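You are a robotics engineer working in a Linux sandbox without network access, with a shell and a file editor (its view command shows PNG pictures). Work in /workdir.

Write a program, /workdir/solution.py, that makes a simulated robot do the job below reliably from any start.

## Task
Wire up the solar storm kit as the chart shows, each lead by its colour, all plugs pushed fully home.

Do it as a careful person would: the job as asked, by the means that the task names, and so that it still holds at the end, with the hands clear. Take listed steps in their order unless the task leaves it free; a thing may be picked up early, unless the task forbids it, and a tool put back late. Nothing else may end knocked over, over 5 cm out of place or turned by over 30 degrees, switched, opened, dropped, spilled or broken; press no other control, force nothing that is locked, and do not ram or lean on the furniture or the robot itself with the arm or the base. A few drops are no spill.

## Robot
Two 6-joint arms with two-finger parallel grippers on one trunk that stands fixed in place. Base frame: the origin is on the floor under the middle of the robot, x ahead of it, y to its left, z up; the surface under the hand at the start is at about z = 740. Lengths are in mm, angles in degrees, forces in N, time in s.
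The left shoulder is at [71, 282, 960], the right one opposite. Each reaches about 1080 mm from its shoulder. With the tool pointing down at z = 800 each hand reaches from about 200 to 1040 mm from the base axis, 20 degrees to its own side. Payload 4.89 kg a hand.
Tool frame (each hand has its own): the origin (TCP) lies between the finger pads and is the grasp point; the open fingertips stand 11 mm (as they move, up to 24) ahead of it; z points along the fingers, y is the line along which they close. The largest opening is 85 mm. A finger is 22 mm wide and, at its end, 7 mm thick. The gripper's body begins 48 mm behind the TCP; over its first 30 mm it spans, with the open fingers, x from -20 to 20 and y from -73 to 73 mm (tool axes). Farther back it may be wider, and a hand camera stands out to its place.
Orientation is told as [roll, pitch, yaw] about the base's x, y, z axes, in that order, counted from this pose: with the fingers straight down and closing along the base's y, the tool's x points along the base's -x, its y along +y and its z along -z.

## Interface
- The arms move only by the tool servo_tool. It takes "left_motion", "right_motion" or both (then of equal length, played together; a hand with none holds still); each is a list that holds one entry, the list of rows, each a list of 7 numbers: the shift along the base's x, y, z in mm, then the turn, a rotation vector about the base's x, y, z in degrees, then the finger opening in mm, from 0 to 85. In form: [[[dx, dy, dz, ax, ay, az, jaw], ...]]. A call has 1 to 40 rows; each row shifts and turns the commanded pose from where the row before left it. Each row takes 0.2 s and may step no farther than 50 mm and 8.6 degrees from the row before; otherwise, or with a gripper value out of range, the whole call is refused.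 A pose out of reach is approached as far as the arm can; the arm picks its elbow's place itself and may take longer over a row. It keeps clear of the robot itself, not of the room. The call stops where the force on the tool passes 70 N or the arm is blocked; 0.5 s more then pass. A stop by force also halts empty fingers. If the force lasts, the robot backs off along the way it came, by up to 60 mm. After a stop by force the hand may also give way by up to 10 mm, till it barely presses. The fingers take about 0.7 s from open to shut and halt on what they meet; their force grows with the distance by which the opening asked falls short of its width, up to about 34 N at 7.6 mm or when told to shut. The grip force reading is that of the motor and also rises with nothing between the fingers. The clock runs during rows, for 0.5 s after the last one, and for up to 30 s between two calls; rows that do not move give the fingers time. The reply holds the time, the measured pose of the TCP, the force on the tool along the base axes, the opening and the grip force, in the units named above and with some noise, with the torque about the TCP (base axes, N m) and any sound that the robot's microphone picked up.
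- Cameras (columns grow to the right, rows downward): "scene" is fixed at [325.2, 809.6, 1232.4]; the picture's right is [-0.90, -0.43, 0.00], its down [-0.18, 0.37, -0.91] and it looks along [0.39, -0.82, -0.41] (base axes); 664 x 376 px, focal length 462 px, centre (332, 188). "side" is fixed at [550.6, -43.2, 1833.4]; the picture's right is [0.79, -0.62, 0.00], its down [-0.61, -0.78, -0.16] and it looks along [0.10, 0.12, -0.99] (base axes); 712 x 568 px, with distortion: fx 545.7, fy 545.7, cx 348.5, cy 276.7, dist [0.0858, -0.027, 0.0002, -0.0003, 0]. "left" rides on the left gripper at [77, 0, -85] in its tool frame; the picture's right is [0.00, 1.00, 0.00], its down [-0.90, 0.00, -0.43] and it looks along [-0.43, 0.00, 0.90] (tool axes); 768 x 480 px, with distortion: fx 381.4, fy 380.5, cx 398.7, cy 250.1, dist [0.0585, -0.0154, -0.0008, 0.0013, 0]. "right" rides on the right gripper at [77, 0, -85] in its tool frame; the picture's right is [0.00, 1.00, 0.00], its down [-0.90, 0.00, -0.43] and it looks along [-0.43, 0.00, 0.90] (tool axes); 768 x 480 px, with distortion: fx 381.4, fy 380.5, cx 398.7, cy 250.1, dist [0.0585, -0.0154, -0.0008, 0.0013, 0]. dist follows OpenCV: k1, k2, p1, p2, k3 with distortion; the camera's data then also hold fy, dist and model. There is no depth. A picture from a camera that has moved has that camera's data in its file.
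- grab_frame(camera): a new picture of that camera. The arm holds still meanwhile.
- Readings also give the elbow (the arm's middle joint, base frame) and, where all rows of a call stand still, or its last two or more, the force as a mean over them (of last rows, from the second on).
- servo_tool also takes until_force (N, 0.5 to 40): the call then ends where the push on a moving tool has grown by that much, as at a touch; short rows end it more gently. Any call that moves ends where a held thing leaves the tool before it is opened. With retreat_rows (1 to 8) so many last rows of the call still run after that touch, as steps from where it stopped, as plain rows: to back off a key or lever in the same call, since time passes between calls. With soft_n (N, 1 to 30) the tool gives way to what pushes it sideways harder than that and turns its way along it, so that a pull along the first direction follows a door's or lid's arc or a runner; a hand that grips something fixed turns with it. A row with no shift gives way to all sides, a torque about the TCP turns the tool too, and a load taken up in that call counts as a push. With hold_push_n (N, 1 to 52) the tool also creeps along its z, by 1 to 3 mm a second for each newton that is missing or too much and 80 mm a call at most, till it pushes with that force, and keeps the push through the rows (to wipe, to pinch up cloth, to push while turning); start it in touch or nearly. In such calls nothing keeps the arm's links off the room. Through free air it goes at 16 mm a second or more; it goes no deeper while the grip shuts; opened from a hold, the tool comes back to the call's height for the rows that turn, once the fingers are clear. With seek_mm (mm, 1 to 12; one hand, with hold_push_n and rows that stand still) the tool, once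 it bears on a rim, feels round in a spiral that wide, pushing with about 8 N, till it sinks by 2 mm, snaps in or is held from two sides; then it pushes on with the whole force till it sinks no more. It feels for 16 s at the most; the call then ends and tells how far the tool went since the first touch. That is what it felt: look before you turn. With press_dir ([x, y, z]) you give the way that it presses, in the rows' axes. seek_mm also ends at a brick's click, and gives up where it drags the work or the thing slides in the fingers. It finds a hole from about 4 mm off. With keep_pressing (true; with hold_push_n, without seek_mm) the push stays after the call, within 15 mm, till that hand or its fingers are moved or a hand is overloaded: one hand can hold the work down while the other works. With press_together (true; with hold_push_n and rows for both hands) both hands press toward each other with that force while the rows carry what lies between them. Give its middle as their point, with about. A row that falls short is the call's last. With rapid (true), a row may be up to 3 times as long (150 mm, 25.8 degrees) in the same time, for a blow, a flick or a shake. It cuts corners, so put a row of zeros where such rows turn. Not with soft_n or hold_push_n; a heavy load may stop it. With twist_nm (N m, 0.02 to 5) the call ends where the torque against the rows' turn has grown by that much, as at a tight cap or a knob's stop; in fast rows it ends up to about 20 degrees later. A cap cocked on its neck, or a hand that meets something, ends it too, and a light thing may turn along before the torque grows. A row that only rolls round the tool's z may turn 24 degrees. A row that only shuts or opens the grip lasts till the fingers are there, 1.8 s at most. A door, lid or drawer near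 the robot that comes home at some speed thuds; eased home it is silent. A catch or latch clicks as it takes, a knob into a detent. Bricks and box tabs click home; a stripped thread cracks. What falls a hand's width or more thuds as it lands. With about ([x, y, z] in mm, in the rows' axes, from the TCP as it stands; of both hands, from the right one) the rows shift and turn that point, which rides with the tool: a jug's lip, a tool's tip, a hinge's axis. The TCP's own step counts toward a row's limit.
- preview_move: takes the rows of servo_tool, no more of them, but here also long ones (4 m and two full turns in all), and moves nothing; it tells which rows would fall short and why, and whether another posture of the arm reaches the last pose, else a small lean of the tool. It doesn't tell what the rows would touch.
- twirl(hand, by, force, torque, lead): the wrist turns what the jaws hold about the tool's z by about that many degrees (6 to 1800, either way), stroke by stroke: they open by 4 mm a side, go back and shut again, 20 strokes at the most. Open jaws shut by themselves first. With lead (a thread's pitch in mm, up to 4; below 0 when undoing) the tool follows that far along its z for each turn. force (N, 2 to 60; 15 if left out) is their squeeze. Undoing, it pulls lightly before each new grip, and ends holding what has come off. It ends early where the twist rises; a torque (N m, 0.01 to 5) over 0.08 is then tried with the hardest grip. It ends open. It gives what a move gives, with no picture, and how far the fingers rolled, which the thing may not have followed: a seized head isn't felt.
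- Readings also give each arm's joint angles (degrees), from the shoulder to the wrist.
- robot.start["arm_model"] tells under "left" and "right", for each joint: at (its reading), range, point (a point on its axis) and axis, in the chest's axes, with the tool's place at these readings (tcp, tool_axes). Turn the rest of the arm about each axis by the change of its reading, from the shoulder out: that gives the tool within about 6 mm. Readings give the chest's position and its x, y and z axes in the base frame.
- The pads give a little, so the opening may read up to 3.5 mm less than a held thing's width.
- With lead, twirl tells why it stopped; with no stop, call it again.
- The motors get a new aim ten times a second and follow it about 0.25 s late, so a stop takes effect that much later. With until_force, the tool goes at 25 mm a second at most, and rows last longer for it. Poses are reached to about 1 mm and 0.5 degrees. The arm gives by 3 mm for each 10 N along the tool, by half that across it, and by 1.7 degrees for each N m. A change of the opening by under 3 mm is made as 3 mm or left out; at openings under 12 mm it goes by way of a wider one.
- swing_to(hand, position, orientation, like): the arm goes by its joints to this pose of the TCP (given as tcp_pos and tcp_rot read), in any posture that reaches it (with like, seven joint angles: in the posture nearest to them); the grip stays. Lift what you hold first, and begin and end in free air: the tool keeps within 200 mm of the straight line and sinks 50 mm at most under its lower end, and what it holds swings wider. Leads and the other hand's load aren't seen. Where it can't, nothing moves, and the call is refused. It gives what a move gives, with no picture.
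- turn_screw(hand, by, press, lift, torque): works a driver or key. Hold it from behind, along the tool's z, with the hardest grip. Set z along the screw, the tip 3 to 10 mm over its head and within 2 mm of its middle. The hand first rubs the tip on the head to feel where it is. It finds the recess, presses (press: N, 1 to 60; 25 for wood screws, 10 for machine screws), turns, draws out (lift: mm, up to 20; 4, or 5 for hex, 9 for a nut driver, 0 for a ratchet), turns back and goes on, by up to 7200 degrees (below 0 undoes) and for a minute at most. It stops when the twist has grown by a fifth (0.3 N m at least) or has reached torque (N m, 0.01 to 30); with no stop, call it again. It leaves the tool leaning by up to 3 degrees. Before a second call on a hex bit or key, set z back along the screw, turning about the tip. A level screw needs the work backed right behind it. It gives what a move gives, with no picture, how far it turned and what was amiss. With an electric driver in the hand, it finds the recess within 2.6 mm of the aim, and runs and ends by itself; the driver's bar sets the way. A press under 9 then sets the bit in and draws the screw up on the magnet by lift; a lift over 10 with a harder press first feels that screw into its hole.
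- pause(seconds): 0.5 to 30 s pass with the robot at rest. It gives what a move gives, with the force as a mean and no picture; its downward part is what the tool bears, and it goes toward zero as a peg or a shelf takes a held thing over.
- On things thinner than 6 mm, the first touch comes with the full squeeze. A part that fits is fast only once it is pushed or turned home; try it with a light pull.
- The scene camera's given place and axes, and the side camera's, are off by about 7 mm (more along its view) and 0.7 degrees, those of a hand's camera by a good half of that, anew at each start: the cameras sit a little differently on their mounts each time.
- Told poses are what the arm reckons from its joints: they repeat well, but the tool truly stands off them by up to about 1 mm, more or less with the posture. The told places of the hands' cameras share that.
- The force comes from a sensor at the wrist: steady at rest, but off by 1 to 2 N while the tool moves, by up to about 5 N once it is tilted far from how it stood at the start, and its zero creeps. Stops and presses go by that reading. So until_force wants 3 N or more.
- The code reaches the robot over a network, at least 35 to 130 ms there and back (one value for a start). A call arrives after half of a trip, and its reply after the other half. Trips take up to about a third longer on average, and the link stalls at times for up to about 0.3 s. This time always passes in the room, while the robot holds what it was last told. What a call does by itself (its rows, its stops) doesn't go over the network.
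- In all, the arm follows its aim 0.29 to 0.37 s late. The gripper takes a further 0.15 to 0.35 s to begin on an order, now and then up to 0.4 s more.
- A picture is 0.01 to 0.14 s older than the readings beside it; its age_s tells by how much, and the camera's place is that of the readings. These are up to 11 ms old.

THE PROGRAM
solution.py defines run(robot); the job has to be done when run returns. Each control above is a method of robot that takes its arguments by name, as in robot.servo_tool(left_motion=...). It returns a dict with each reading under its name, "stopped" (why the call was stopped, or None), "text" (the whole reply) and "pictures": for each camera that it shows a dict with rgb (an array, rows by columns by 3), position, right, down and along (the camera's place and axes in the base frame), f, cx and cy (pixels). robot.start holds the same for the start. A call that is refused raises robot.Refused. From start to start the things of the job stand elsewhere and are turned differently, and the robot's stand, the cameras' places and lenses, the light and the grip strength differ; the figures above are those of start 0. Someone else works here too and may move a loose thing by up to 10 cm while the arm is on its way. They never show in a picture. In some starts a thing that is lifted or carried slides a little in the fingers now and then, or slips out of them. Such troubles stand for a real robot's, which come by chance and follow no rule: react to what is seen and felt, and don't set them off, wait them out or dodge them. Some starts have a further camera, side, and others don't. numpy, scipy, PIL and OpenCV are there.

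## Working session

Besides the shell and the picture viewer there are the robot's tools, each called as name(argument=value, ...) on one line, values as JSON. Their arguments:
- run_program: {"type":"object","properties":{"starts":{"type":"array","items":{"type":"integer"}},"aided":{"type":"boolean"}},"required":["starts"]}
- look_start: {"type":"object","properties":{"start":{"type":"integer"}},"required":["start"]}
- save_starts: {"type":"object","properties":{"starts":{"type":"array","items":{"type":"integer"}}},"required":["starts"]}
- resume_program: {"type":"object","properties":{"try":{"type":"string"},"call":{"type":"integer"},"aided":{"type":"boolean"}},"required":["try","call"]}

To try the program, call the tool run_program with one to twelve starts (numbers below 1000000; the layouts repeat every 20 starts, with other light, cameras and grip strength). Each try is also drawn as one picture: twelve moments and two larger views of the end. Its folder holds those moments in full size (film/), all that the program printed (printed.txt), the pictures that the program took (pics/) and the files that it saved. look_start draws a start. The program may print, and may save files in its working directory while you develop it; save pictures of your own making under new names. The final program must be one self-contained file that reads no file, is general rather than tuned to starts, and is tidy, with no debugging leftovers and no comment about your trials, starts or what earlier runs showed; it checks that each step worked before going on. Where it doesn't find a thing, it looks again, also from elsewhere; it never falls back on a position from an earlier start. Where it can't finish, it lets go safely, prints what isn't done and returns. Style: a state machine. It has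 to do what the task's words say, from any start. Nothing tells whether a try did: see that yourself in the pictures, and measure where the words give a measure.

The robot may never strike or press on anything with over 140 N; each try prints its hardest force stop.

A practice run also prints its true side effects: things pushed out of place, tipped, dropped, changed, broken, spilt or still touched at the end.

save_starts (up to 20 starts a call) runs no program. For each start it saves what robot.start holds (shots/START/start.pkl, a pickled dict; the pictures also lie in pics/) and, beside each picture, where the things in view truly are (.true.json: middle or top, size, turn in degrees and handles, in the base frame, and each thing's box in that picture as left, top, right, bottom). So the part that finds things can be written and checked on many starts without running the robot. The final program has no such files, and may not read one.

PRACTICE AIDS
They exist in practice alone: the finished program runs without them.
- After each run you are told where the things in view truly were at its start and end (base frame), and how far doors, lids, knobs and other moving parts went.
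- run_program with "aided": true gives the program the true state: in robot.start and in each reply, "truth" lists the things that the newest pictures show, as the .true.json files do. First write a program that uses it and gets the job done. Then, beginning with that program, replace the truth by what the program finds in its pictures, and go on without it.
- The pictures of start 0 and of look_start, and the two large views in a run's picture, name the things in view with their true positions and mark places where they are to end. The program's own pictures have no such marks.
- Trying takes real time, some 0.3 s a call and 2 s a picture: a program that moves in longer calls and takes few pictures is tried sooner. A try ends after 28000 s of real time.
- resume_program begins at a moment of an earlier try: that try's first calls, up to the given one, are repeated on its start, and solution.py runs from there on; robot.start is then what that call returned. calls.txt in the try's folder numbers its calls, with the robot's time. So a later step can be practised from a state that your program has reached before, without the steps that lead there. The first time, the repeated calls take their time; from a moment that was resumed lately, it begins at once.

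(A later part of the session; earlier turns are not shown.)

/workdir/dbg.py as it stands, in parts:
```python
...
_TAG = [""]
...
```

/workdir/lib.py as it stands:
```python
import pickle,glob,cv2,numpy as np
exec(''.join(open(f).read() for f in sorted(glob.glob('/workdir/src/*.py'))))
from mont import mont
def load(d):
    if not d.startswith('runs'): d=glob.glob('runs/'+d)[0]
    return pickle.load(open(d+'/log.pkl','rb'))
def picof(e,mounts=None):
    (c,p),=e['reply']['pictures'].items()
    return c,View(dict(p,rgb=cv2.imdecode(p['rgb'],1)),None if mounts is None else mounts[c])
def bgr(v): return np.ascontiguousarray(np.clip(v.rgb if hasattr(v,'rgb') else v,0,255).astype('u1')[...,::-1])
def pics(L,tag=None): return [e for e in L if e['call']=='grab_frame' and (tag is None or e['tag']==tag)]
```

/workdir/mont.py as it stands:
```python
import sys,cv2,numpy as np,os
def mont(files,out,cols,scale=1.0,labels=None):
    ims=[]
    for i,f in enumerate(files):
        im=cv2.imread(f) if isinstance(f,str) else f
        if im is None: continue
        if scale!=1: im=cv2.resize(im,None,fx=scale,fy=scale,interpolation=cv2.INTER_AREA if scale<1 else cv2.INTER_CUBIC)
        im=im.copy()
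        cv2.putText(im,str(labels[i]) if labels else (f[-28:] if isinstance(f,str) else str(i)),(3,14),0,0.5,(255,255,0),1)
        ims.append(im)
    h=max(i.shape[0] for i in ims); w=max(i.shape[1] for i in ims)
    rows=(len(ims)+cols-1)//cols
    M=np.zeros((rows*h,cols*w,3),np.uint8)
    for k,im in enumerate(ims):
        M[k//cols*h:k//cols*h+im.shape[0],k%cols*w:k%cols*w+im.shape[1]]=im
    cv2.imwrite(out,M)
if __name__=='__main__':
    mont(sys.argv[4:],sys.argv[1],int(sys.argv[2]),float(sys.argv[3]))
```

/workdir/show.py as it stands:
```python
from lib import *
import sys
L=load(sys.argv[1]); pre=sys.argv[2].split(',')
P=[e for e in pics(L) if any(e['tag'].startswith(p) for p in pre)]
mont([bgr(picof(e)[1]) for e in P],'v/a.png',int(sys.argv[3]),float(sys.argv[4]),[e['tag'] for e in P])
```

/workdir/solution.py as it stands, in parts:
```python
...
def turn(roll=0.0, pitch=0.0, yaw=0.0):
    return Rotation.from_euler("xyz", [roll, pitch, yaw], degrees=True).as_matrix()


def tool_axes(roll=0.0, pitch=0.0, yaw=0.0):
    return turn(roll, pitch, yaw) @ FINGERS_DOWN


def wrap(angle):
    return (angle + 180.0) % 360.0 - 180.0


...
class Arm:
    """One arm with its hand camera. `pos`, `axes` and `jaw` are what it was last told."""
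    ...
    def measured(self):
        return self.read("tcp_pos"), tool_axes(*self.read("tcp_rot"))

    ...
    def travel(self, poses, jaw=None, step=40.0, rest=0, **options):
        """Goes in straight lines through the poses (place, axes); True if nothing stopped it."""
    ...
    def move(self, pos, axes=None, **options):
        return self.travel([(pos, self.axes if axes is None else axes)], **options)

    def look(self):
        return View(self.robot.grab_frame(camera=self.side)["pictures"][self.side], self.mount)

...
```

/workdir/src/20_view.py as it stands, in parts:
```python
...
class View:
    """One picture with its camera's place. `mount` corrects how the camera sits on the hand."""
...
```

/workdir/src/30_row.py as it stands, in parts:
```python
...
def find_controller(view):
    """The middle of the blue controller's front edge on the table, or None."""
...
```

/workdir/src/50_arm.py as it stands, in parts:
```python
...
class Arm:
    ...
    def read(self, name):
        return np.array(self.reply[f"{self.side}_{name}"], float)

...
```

View /workdir/v/b.png

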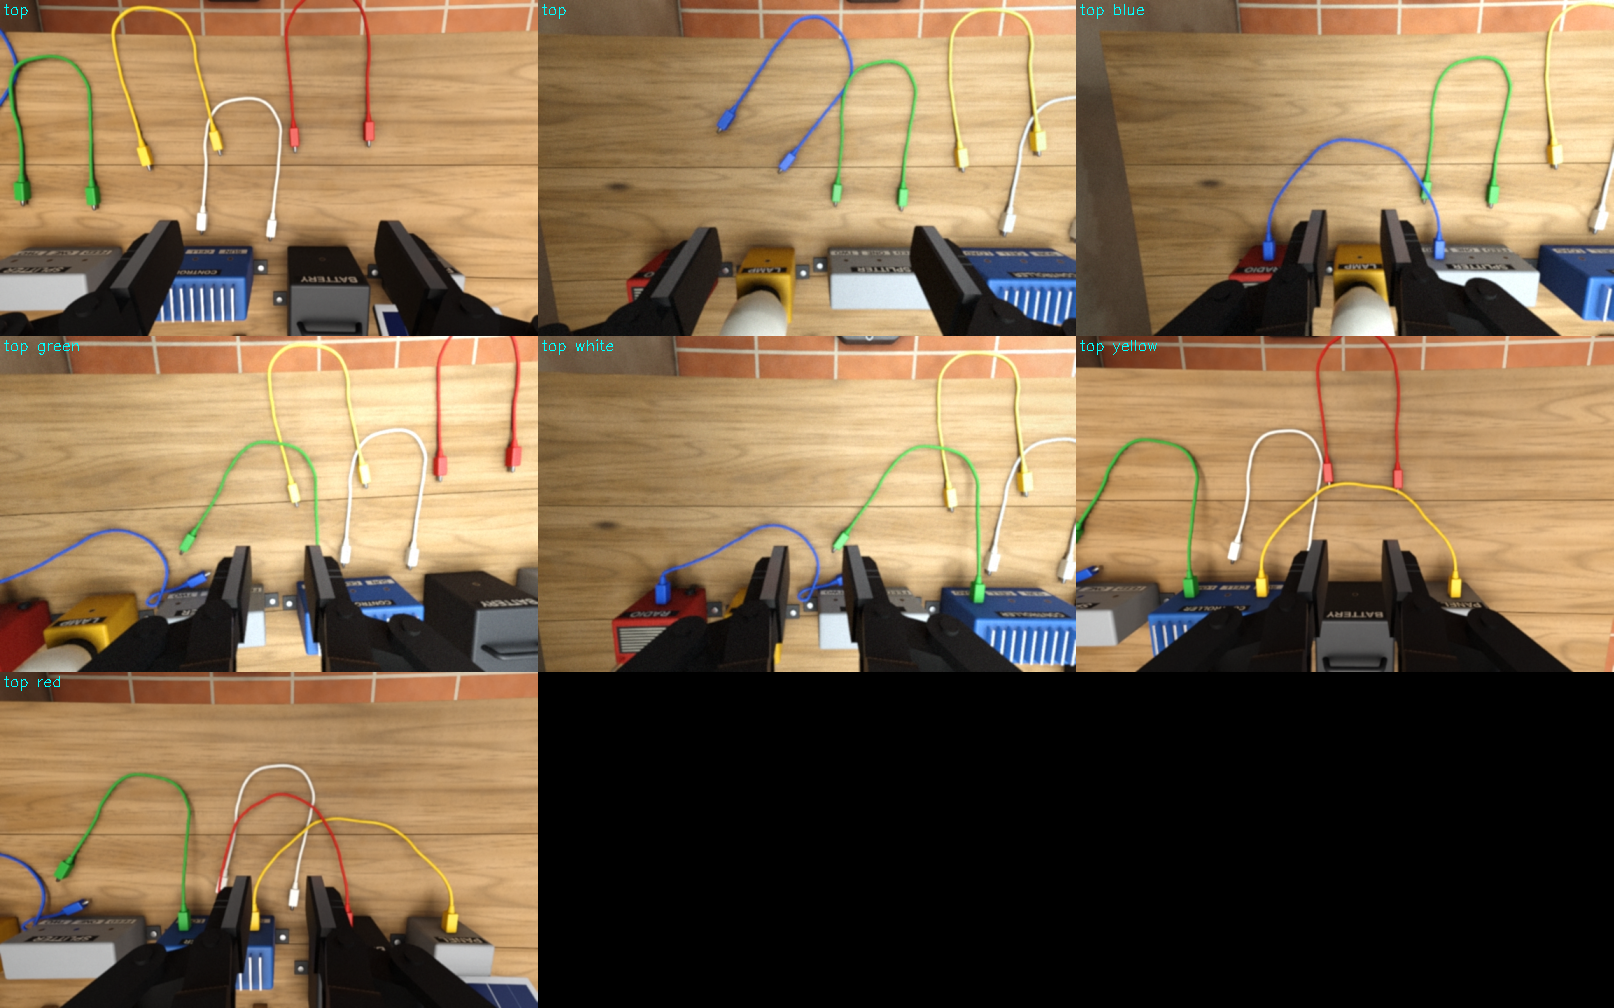

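View /workdir/v/a.png

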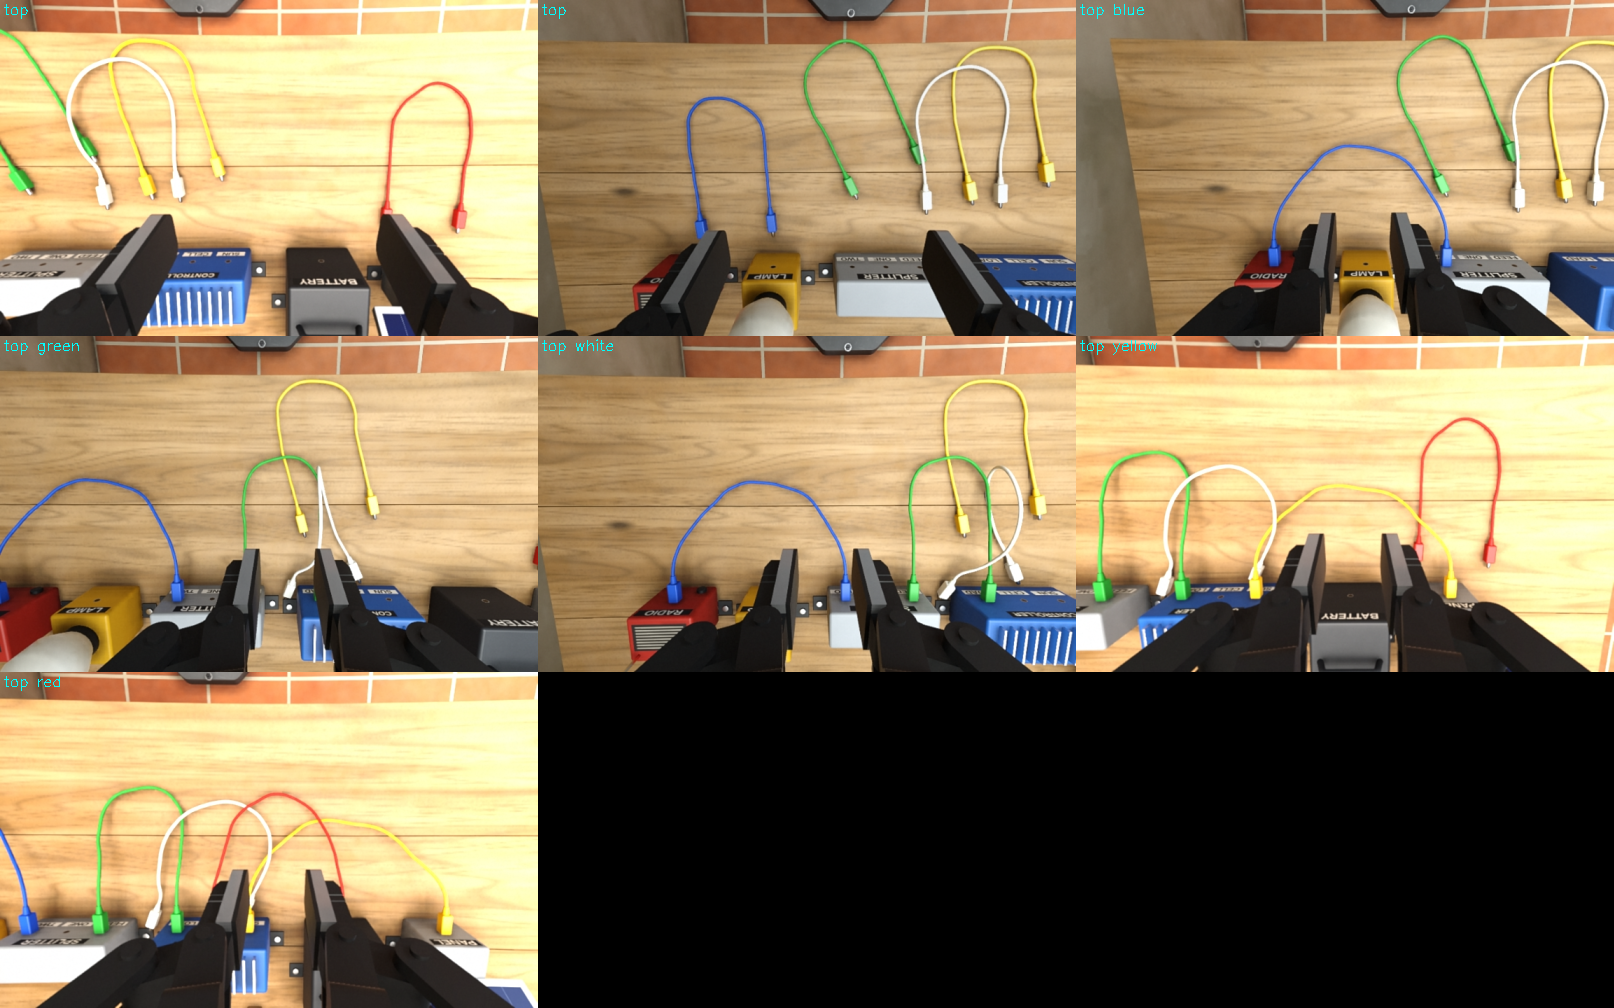

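```bash
cd /workdir && ls shots/0 shots/0/pics; python - <<'E'
import json,glob
for f in glob.glob('shots/0/pics/*scene*true.json'):
    d=json.load(open(f)); print(type(d)); 
    for t in (d if isinstance(d,list) else d.get('things',d))[:30]: print(t)
E
```

```text
shots/0:
pics
start.pkl

shots/0/pics:
000_left.json
000_left.png
000_left.true.json
000_right.json
000_right.png
000_right.true.json
000_scene.json
000_scene.png
000_scene.true.json
000_side.json
000_side.png
000_side.true.json
<class 'dict'>
{'name': 'red lead', 'centre': [515.0, 213.0, 741.0], 'corners': [[449.0, 210.0, 733.0], [491.0, 152.0, 740.0], [618.0, 219.0, 748.0], [564.0, 311.0, 746.0]], 'top_z': 748.0, 'box': [323, 278, 423, 326]}
{'name': 'red plug', 'centre': [581.0, 324.0, 747.0], 'size': [13.0, 13.0, 46.0], 'yaw': -53.0, 'tilt': 90, 'foot_top_z': [740.0, 753.0], 'box': [297, 320, 328, 333]}
{'name': 'red plug', 'centre': [635.0, 231.0, 747.0], 'size': [13.0, 13.0, 46.0], 'yaw': -55.0, 'tilt': 88, 'foot_top_z': [740.0, 754.0], 'box': [296, 278, 323, 289]}
{'name': 'yellow lead', 'centre': [585.0, 140.0, 744.0], 'corners': [[519.0, 116.0, 744.0], [662.0, 68.0, 747.0], [689.0, 168.0, 747.0], [548.0, 194.0, 744.0]], 'top_z': 747.0, 'box': [301, 237, 397, 288]}
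{'name': 'yellow plug', 'centre': [709.0, 163.0, 746.0], 'size': [13.0, 13.0, 46.0], 'yaw': -105.0, 'tilt': 90, 'foot_top_z': [740.0, 753.0], 'box': [284, 248, 302, 260]}
{'name': 'yellow plug', 'centre': [682.0, 62.0, 746.0], 'size': [13.0, 13.0, 46.0], 'yaw': -105.0, 'tilt': 90, 'foot_top_z': [740.0, 753.0], 'box': [320, 228, 337, 239]}
{'name': 'white lead', 'centre': [593.0, 80.0, 744.0], 'corners': [[531.0, 55.0, 744.0], [669.0, 6.0, 746.0], [695.0, 107.0, 746.0], [542.0, 129.0, 746.0]], 'top_z': 747.0, 'box': [313, 223, 401, 269]}
{'name': 'white plug', 'centre': [715.0, 102.0, 746.0], 'size': [13.0, 13.0, 46.0], 'yaw': -104.0, 'tilt': 90, 'foot_top_z': [740.0, 753.0], 'box': [296, 233, 314, 245]}
{'name': 'white plug', 'centre': [690.0, 1.0, 746.0], 'size': [13.0, 13.0, 46.0], 'yaw': -104.0, 'tilt': 90, 'foot_top_z': [740.0, 753.0], 'box': [329, 216, 346, 226]}
{'name': 'green lead', 'centre': [588.0, -117.0, 743.0], 'corners': [[528.0, -149.0, 742.0], [671.0, -183.0, 746.0], [687.0, -80.0, 746.0], [533.0, -74.0, 742.0]], 'top_z': 746.0, 'box': [354, 190, 430, 224]}
{'name': 'green plug', 'centre': [708.0, -84.0, 746.0], 'size': [13.0, 13.0, 46.0], 'yaw': -99.0, 'tilt': 90, 'foot_top_z': [740.0, 753.0], 'box': [337, 199, 355, 208]}
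{'name': 'green plug', 'centre': [692.0, -186.0, 746.0], 'size': [13.0, 13.0, 46.0], 'yaw': -99.0, 'tilt': 90, 'foot_top_z': [740.0, 753.0], 'box': [360, 185, 376, 193]}
{'name': 'blue lead', 'centre': [638.0, -275.0, 743.0], 'corners': [[568.0, -290.0, 742.0], [710.0, -353.0, 746.0], [741.0, -253.0, 746.0], [603.0, -221.0, 742.0]], 'top_z': 746.0, 'box': [360, 166, 428, 193]}
{'name': 'blue plug', 'centre': [761.0, -260.0, 746.0], 'size': [13.0, 13.0, 46.0], 'yaw': -107.0, 'tilt': 90, 'foot_top_z': [740.0, 753.0], 'box': [348, 170, 361, 178]}
{'name': 'blue plug', 'centre': [730.0, -359.0, 746.0], 'size': [13.0, 13.0, 46.0], 'yaw': -107.0, 'tilt': 90, 'foot_top_z': [740.0, 753.0], 'box': [371, 160, 385, 168]}
```

```bash
cd /workdir && cat > layouts.py <<'E'
import json,glob,numpy as np,cv2,pickle
from mont import mont
COL=dict(red=(40,40,230),yellow=(0,200,230),white=(255,255,255),green=(40,170,40),blue=(230,90,40))
def layout(s):
    T={}
    for f in glob.glob(f'shots/{s}/pics/*true.json'):
        d=json.load(open(f))
        for t in d['things']: T[(t['name'],tuple(t['centre']))]=t
    return list(T.values())
if __name__=='__main__':
  ims=[];out={}
  for s in range(20):
    T=layout(s)
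    if s==0: print({t['name'] for t in T})
    c=[t for t in T if 'controller' in t['name']][0]
    X=c['centre'][0]-min(c['size'][:2])/2; Y=c['centre'][1]
    im=np.full((290,520,3),110,np.uint8)
    def px(p): return (int(230-(p[1]-Y)*0.5),int(30+(X-p[0])*0.5))
    cv2.line(im,px((X,900)),px((X,-900)),(0,0,0),1); cv2.line(im,px((X-330,900)),px((X-330,-900)),(0,0,0),1)
    for y,col in zip([310,175,48,0,-48,-149,-195,-241,-350,-475],'yellow red yellow red green green white blue white blue'.split()):
        cv2.circle(im,px((X+10,Y+y)),4,COL[col],-1)
    out[s]={}
    for col in COL:
        P=[t for t in T if t['name']==col+' plug']
        out[s][col]=[(t['centre'][0]-X,t['centre'][1]-Y,t['centre'][2],t['yaw']+90) for t in P]
        if len(P)!=2: print(s,col,len(P)); continue
        a,b=[np.array(t['centre'][:2]) for t in P]; yaw=np.radians(np.mean([t['yaw']+90 for t in P])); f=np.array([np.cos(yaw),np.sin(yaw)])
        m=(a+b)/2-f*140; r=(a-b)/2
        pts=[a]+[m+r*np.cos(t)-f*52*np.sin(t) for t in np.linspace(0,np.pi,12)]+[b]
        cv2.polylines(im,[np.array([px(p) for p in pts])],False,COL[col],2)
        for p in(a,b): cv2.line(im,px(p-f*14),px(p+f*14),COL[col],6)
    ims.append(im); print(s,X,Y,end=' | ')
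  mont(ims,'v/a.png',4,1.0); pickle.dump(out,open('layouts.pkl','wb'))
E
python layouts.py
```

```text
{'white plug', 'blue lead', 'green plug', 'red lead', 'white lead', 'yellow plug', 'yellow lead', 'blue plug', 'green lead', 'red plug'}Traceback (most recent call last):
  File "/workdir/layouts.py", line 15, in <module>
    c=[t for t in T if 'controller' in t['name']][0]
      ~~~~~~~~~~~~~~~~~~~~~~~~~~~~~~~~~~~~~~~~~~~^^^
IndexError: list index out of range
```

View /workdir/v/a.png

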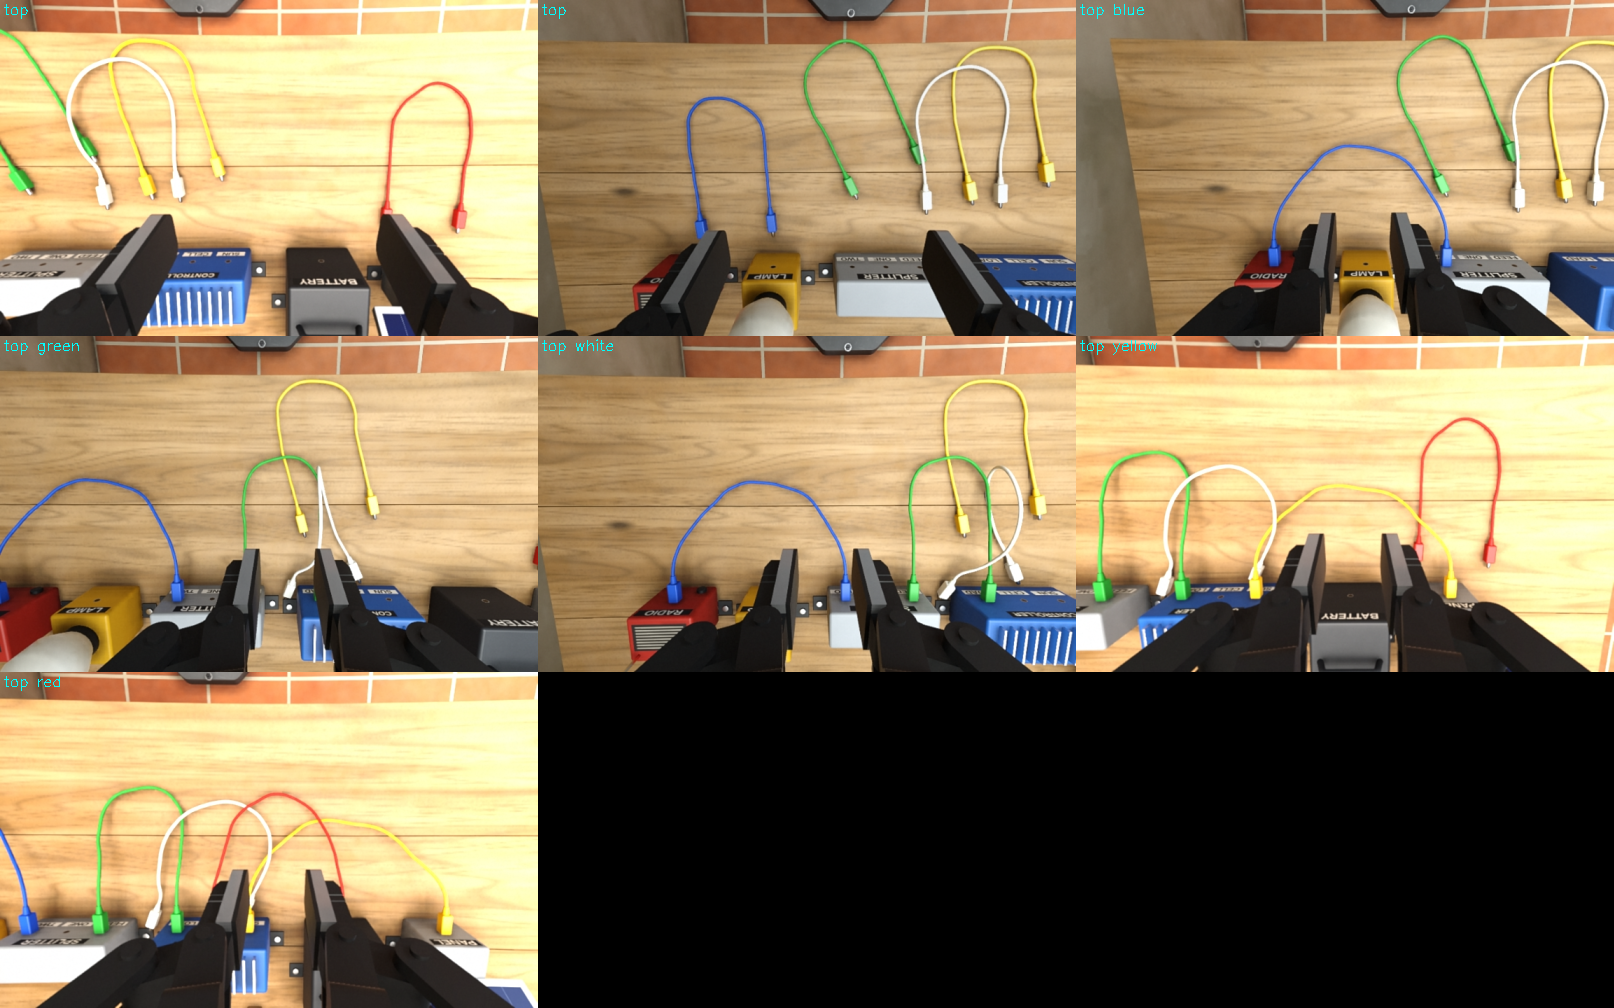

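```bash
cd /workdir && python - <<'E'
import json,glob,pickle
d=json.load(open('shots/0/pics/000_scene.true.json')); print({k:(v if k!='things' else len(v)) for k,v in d.items()})
from lib import *
for s in range(20):
    st=pickle.load(open(f'shots/{s}/start.pkl','rb'))
    print(s,{c:(None if (r:=find_controller(View(p))) is None else r[:2].round()) for c,p in st['pictures'].items()})
E
```

```text
{'time_s': 0.0, 'things': 15}
0 {'scene': array([834.,  89.]), 'right': None, 'left': None, 'side': None}
1 {'scene': array([862., 140.]), 'right': None, 'left': None, 'side': array([946., 485.])}
2 {'scene': array([892., 125.]), 'right': None, 'left': array([816., 152.]), 'side': array([878., 535.])}
3 {'scene': array([738.,  36.]), 'right': array([712.,  53.]), 'left': array([712.,  53.]), 'side': None}
4 {'scene': array([686., 145.]), 'right': array([678., 185.]), 'left': array([674., 159.]), 'side': None}
5 {'scene': array([774.,  54.]), 'right': array([780.,  68.]), 'left': array([780.,  38.]), 'side': None}
6 {'scene': array([778., 140.]), 'right': array([764., 170.]), 'left': None, 'side': None}
7 {'scene': array([790.,  26.]), 'right': None, 'left': None, 'side': None}
8 {'scene': array([714.,  98.]), 'right': array([726., 104.]), 'left': array([730.,  91.]), 'side': None}
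9 {'scene': array([710.,  68.]), 'right': None, 'left': array([724.,  47.]), 'side': None}
10 {'scene': array([716.,  49.]), 'right': array([728.,  79.]), 'left': None, 'side': array([626., 525.])}
11 {'scene': array([792., 121.]), 'right': None, 'left': None, 'side': None}
12 {'scene': array([750., 127.]), 'right': array([772., 115.]), 'left': array([764., 111.]), 'side': None}
13 {'scene': array([822., -35.]), 'right': array([820., -38.]), 'left': None, 'side': None}
14 {'scene': array([812., 117.]), 'right': array([812., 119.]), 'left': None, 'side': array([904., 473.])}
15 {'scene': None, 'right': None, 'left': array([866.,  57.]), 'side': array([936., 397.])}
16 {'scene': array([850., 143.]), 'right': None, 'left': None, 'side': array([886., 504.])}
17 {'scene': array([822.,   1.]), 'right': array([808.,  12.]), 'left': None, 'side': array([882., 353.])}
18 {'scene': array([768.,  33.]), 'right': array([736.,  65.]), 'left': array([736.,  45.]), 'side': None}
19 {'scene': None, 'right': array([726.,  14.]), 'left': array([706.,   8.]), 'side': None}
```

```bash
cd /workdir && python - <<'E'
s=open('layouts.py').read()
s=s.replace("""    c=[t for t in T if 'controller' in t['name']][0]
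    X=c['centre'][0]-min(c['size'][:2])/2; Y=c['centre'][1]
""","""    X,Y=XY[s]
""").replace("def layout(s)","XY=[(808,110),(835,150),(816,152),(712,53),(665,160),(775,55),(760,160),(770,35),(720,100),(715,55),(715,70),(775,130),(760,115),(815,-38),(805,119),(859,59),(810,160),(805,12),(736,55),(715,12)]\ndef layout(s)")
open('layouts.py','w').write(s)
E
python layouts.py
```

```text
{'green lead', 'yellow plug', 'white plug', 'blue plug', 'white lead', 'green plug', 'red plug', 'yellow lead', 'blue lead', 'red lead'}
0 808 110 | 1 835 150 | 2 816 152 | 3 712 53 | 4 665 160 | 5 775 55 | 6 760 160 | 7 770 35 | 8 720 100 | 9 715 55 | 10 715 70 | 11 775 130 | 12 760 115 | 13 815 -38 | 14 805 119 | 15 859 59 | 16 810 160 | 17 805 12 | 18 736 55 | 19 715 12 | 
```

View /workdir/v/a.png

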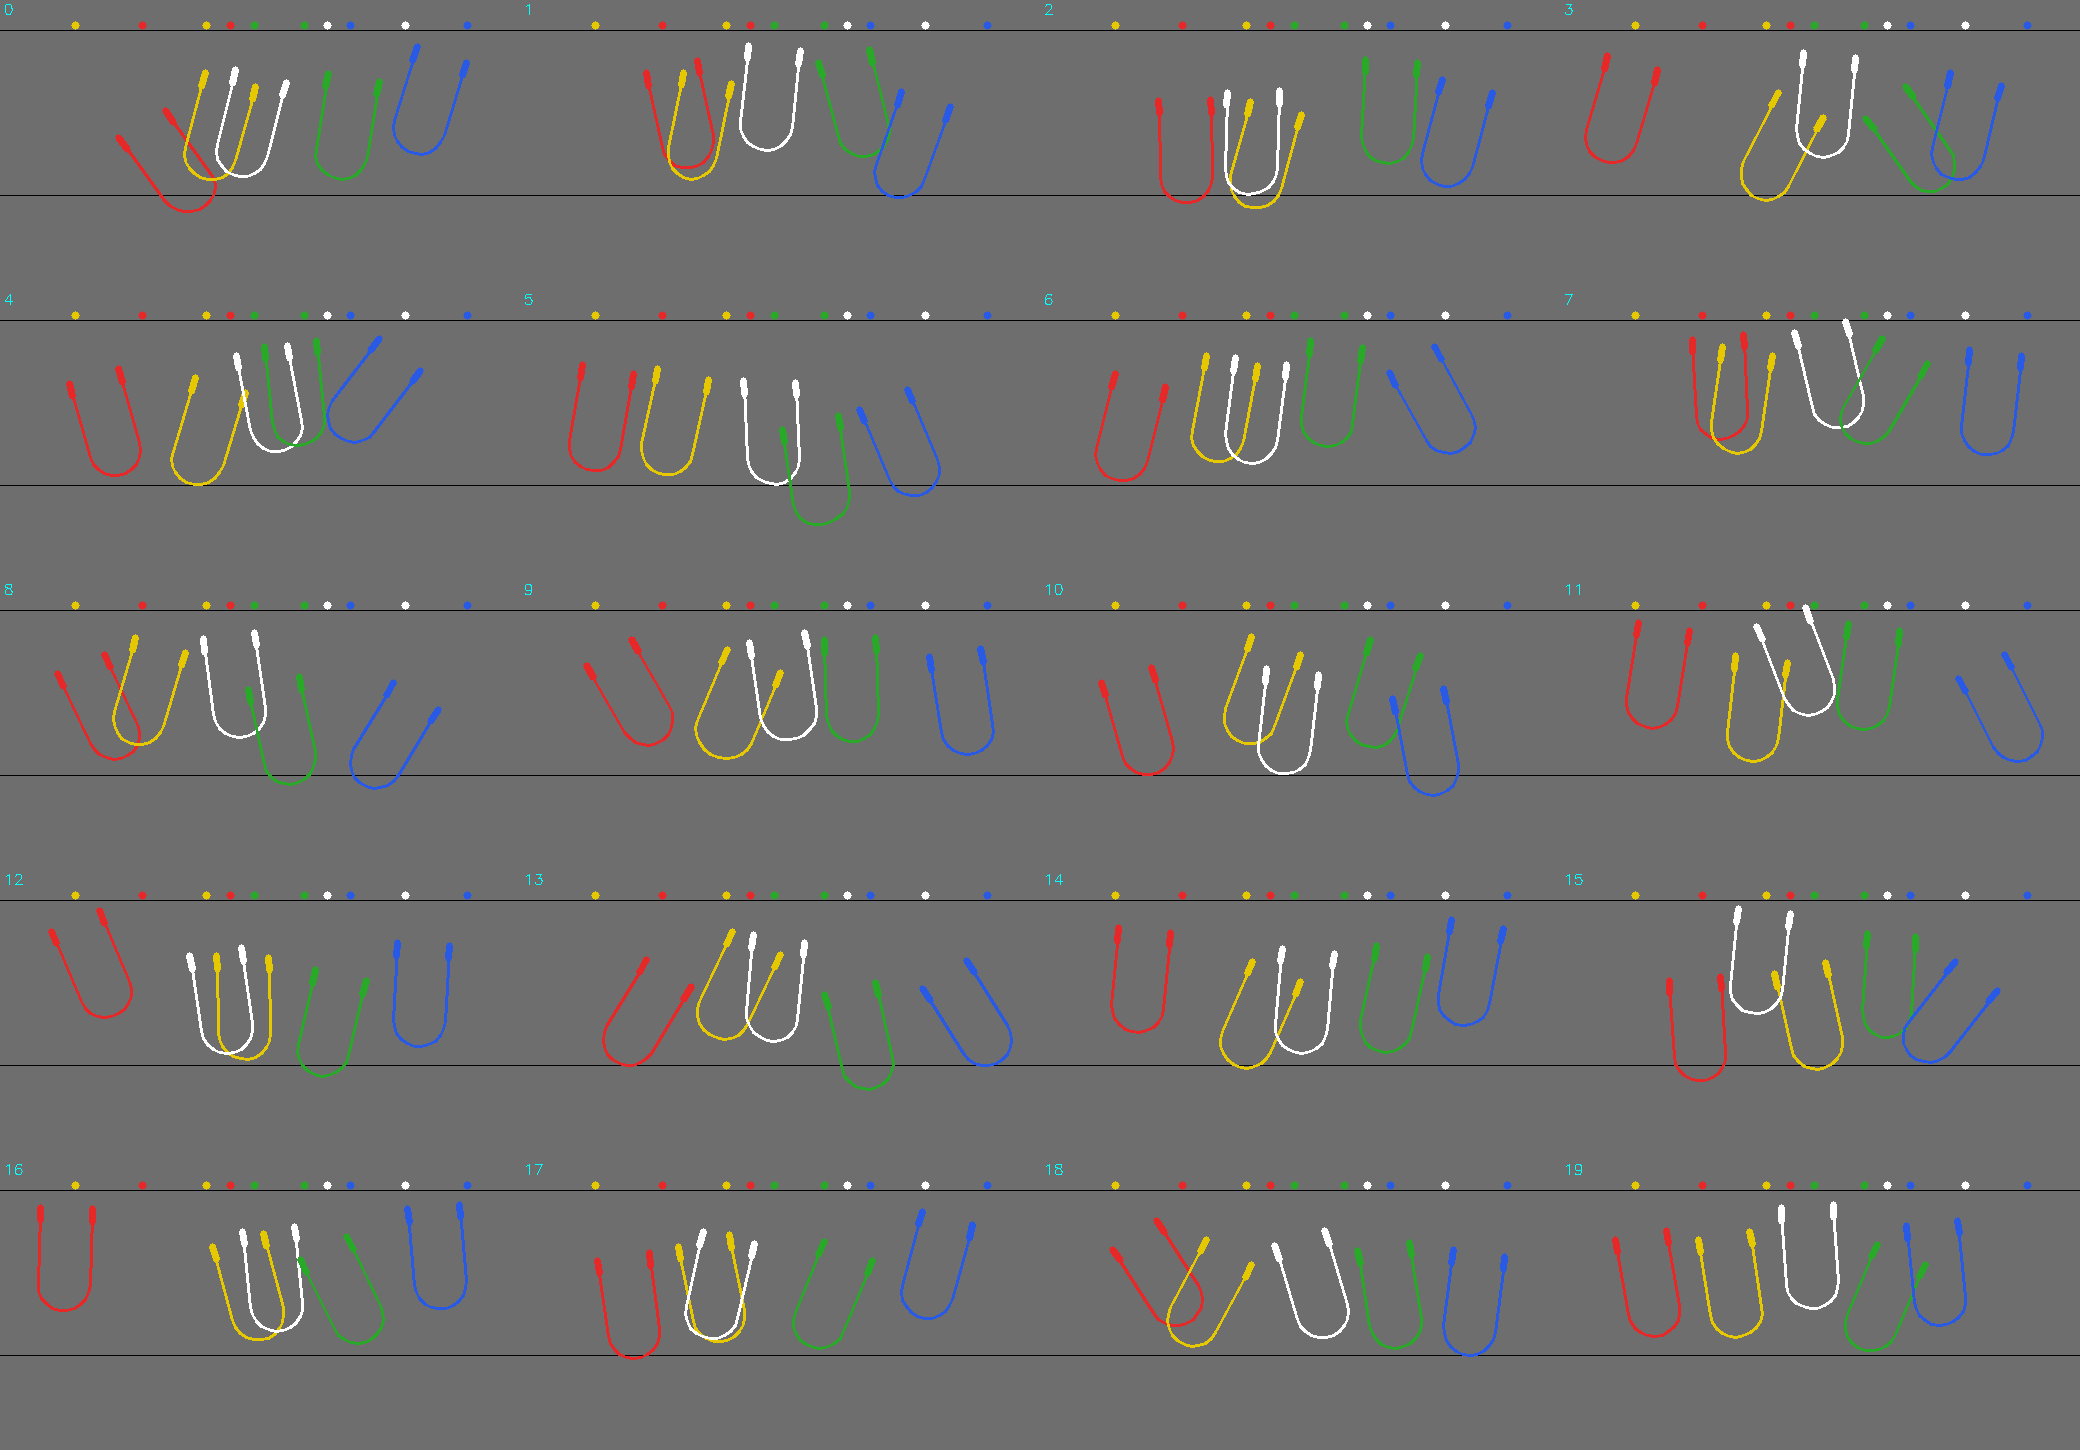

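```bash
cd /workdir && ls runs/008_start16 runs/008_start16/film; python show.py 008_start16 "seated,held blue,held green" 4 0.66
```

```text
runs/008_start16:
cal.pkl
calls.txt
film
film.png
log.pkl
notes.txt
pics
printed.txt
solution.py
time.txt

runs/008_start16/film:
00_0s.png
01_19s.png
02_41s.png
03_58s.png
04_78s.png
05_96s.png
06_120s.png
07_143s.png
08_177s.png
09_219s.png
10_259s.png
11_302s.png
```

View /workdir/v/a.png

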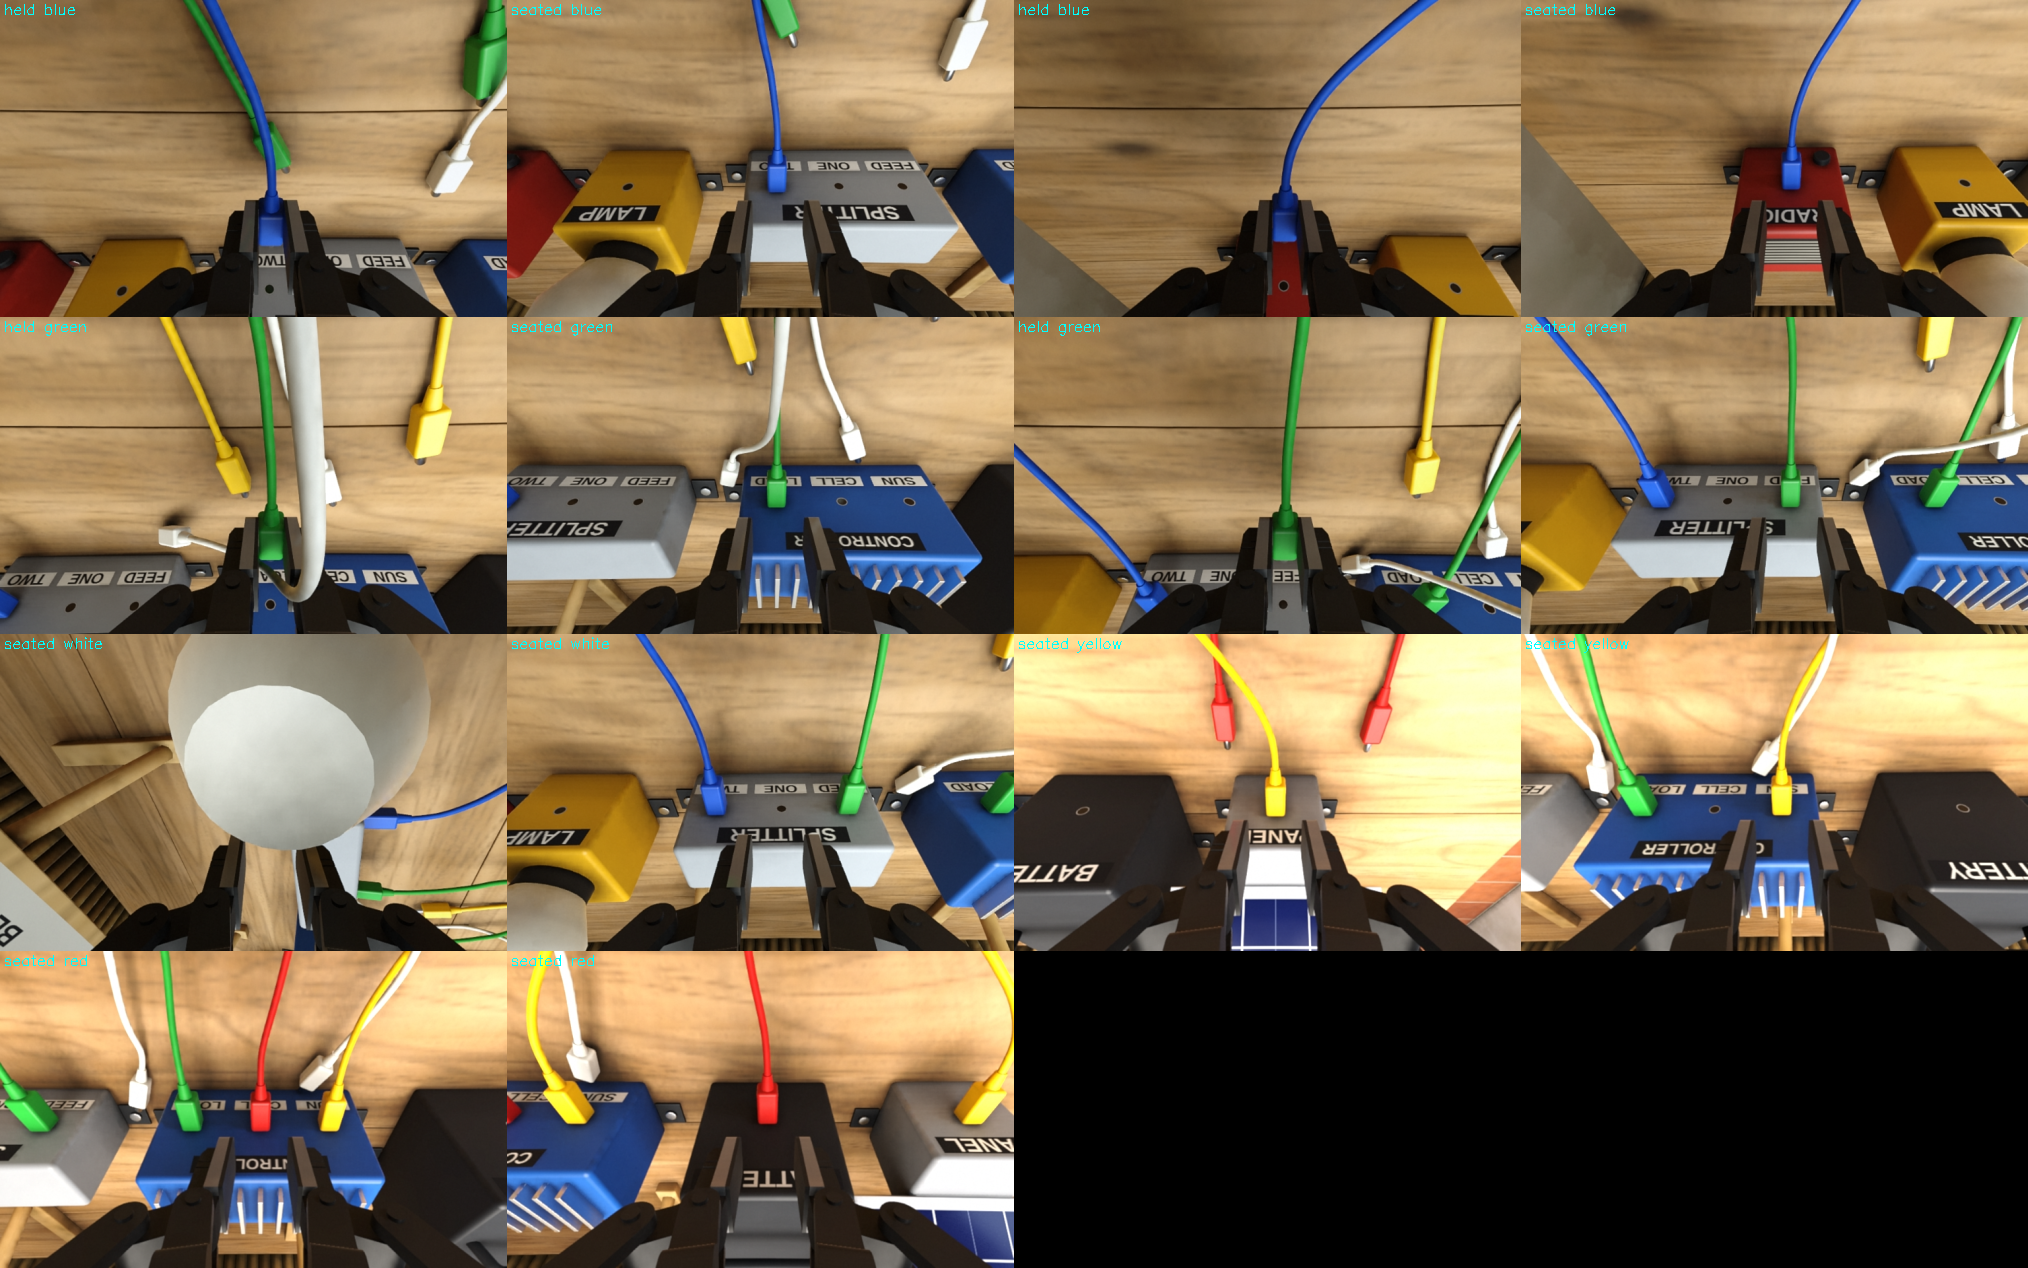

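```bash
cd /workdir && python - <<'E'
import cv2
im=cv2.imread('runs/008_start16/film.png'); print(im.shape)
h=im.shape[0]
cv2.imwrite('v/a.png',im[int(h*0.55):])
E
```

```text
(1000, 1280, 3)
```

View /workdir/v/a.png

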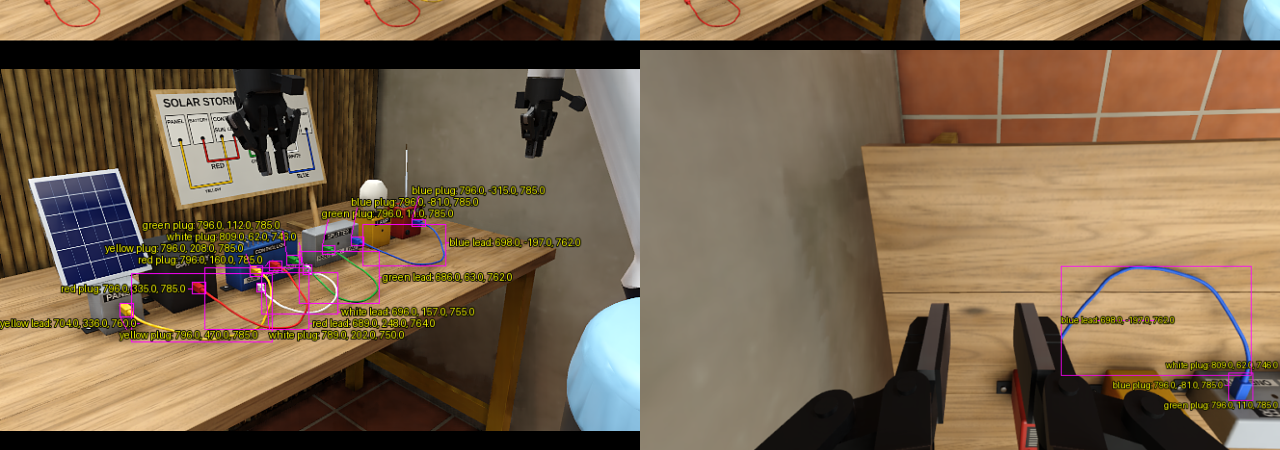

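```bash
cd /workdir && python - <<'E'
from lib import *
for r in ('008_start16','008_start15','008_start0'):
    L=load(r); so,m=pickle.load(open(f'runs/{r}/cal.pkl','rb'))
    for tag in ('top blue','top green','top yellow','top red'):
        e=pics(L,tag)[0]
        for t in e['reply']['truth']:
            if t['name']==tag[4:]+' lead': print(r,tag,[ (int(so[3,0]-c[0]),int(c[1]-so[3,1]),int(c[2]-740)) for c in t['corners']],t['centre'][2]-740)
E
```

```text
008_start16 top blue [(137, -289, 13), (144, -414, 10), (35, -475, 45), (35, -241, 45)] 22.0
008_start16 top green [(184, -63, 8), (177, -137, 10), (35, -149, 45), (35, -48, 45)] 24.0
008_start16 top yellow [(118, 256, 18), (105, 77, 22), (35, 47, 45), (35, 309, 45)] 21.0
008_start16 top red [(164, 132, 10), (159, 36, 15), (35, 0, 45), (35, 174, 45)] 24.0
008_start15 top blue [(136, -288, 12), (143, -413, 9), (34, -474, 44), (34, -240, 44)] 21.0
008_start15 top green [(206, -132, 2), (91, -217, 7), (34, -47, 46), (182, -52, 13)] 15.0
008_start15 top yellow [(124, 256, 23), (103, 82, 28), (34, 48, 45), (34, 309, 47)] 26.0
008_start15 top red [(159, 134, 11), (154, 30, 11), (34, 0, 45), (34, 174, 45)] 23.0
008_start0 top blue [(135, -289, 13), (142, -413, 10), (33, -474, 45), (33, -240, 45)] 22.0
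008_start0 top green [(185, -139, 4), (45, -185, 13), (33, -47, 45), (183, -64, 10)] 17.0
008_start0 top yellow [(117, 259, 16), (101, 83, 27), (33, 48, 45), (33, 310, 45)] 22.0
008_start0 top red [(157, 213, 8), (149, 3, 45), (33, 0, 45), (157, 213, 8)] 27.0
```

```bash
cd /workdir && cat > exp3.py <<'E'

CAM=np.array([77,0,-85.])
def run(robot):
    out=open('notes.txt','w')
    def note(*a): print(*a,file=out,flush=True)
    np.set_printoptions(suppress=True,linewidth=200,precision=1)
    A={s:Arm(robot,s) for s in('left','right')}
    def campose(cam,R): return np.array(cam)-R@CAM,R
    a=A['left']; a.move([560,200,1050],tool_axes(0,-20),rest=1)
    c=find_controller(a.look())
    c=min([np.array(q) for q in [(808.1,110,740),(859.3,59.1,740),(810.3,160.4,740),(665,160,740),(760,160,740),(715,55,740)]],key=lambda q:np.linalg.norm(q-c)); note(c)
    def park(a): a.move([c[0]-260,c[1]-80+a.sign*440,1000],tool_axes(0,0),step=50)
    def top(a,y,tag):
        _TAG[0]='top '+tag
        a.travel([([a.pos[0],a.pos[1],max(900,a.pos[2])],a.axes),campose([c[0]-230,c[1]+y,1130],tool_axes(0,20))],jaw=28,rest=1); a.look()
    def truth(col):
        return sorted([(np.array(t['centre']),wrap(t['yaw']+90),t['tilt']) for t in robot.truth if t['name']==col+' plug'],key=lambda t:-t[0][1])
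    def rel(col): return [(int(c[0]-p[0]),int(p[1]-c[1]),int(p[2]-740),y,t) for p,y,t in truth(col)]
    T=-18
    def gp(P,yaw):
        f=turn(0,0,yaw)[:,0]
        return np.array([P[0],P[1],max(P[2],746.5)+21.7])-f*(3+21.7*np.tan(np.radians(-T))),tool_axes(0,T,yaw)
    def pick(a,pl):
        g,R=gp(pl[0],pl[1])
        a.travel([(g+[0,0,90],R),(g+[0,0,20],R)],jaw=28,step=50); a.move(g,step=5,until_force=5); a.move(a.pos,jaw=0); note(' grip',a.read('opening'))
    def push(a,col,i,d,lift):
        pl=truth(col)[i]; note('push',col,i,rel(col))
        if c[0]-pl[0][0]>d-10: return
        pick(a,pl)
        g,R=gp([c[0]-d,pl[0][1],746.5],0)
        a.travel([(a.pos+[0,0,lift],a.axes),(g+[0,0,lift],R),(g+[0,0,1],R)],step=25,rest=1); a.move(a.pos,jaw=26)
    def apex(a,col,d):
        P=truth(col); note('apex',col,rel(col))
        yaw=np.mean([p[1] for p in P]); f=turn(0,0,yaw)[:,0]
        lead=[t for t in robot.truth if t['name']==col+' lead'][0]
        m=(P[0][0]+P[1][0])/2; g=m-f*190; g[2]=765.6
        R=tool_axes(0,0,yaw-90*np.sign(yaw+.1))
        a.travel([(g+[0,0,120],R),(g+[0,0,20],R)],jaw=34,step=50); a.move(g,step=5,until_force=5); 
        _TAG[0]='low'; a.look()
        a.move(a.pos,jaw=0); note(' grip',a.read('opening'),a.read('contact_force'))
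        R=tool_axes(0,0,-90*np.sign(yaw+.1))
        t=np.array([c[0]-d-190,g[1],g[2]+6])
        a.travel([(a.pos+[0,0,6],a.axes),(t,R)],step=20,rest=1); note(' short',a.measured()[0]-t,a.read('contact_force')); a.move(a.pos,jaw=30)
    park(A['right']); a=A['left']
    top(a,120,'start')
    push(a,'red',0,175,20); top(a,120,'red0')
    push(a,'red',1,175,20); top(a,120,'red1')
    apex(a,'yellow',225); top(a,60,'apex yellow'); note(rel('yellow'),rel('white'),rel('red'))
    park(a); a=A['right']
    top(a,-170,'start')
    push(a,'white',1,230,20); top(a,-170,'white1'); note(rel('white'))
    push(a,'green',1,200,8); top(a,-170,'green1'); note(rel('green'))
    apex(a,'blue',225); top(a,-170,'apex blue'); note(rel('blue'),rel('green'))
    note('end',a.reply['clock'])
E
cat src/*.py exp3.py dbg.py > solution.py
```

```text
(no output)
```

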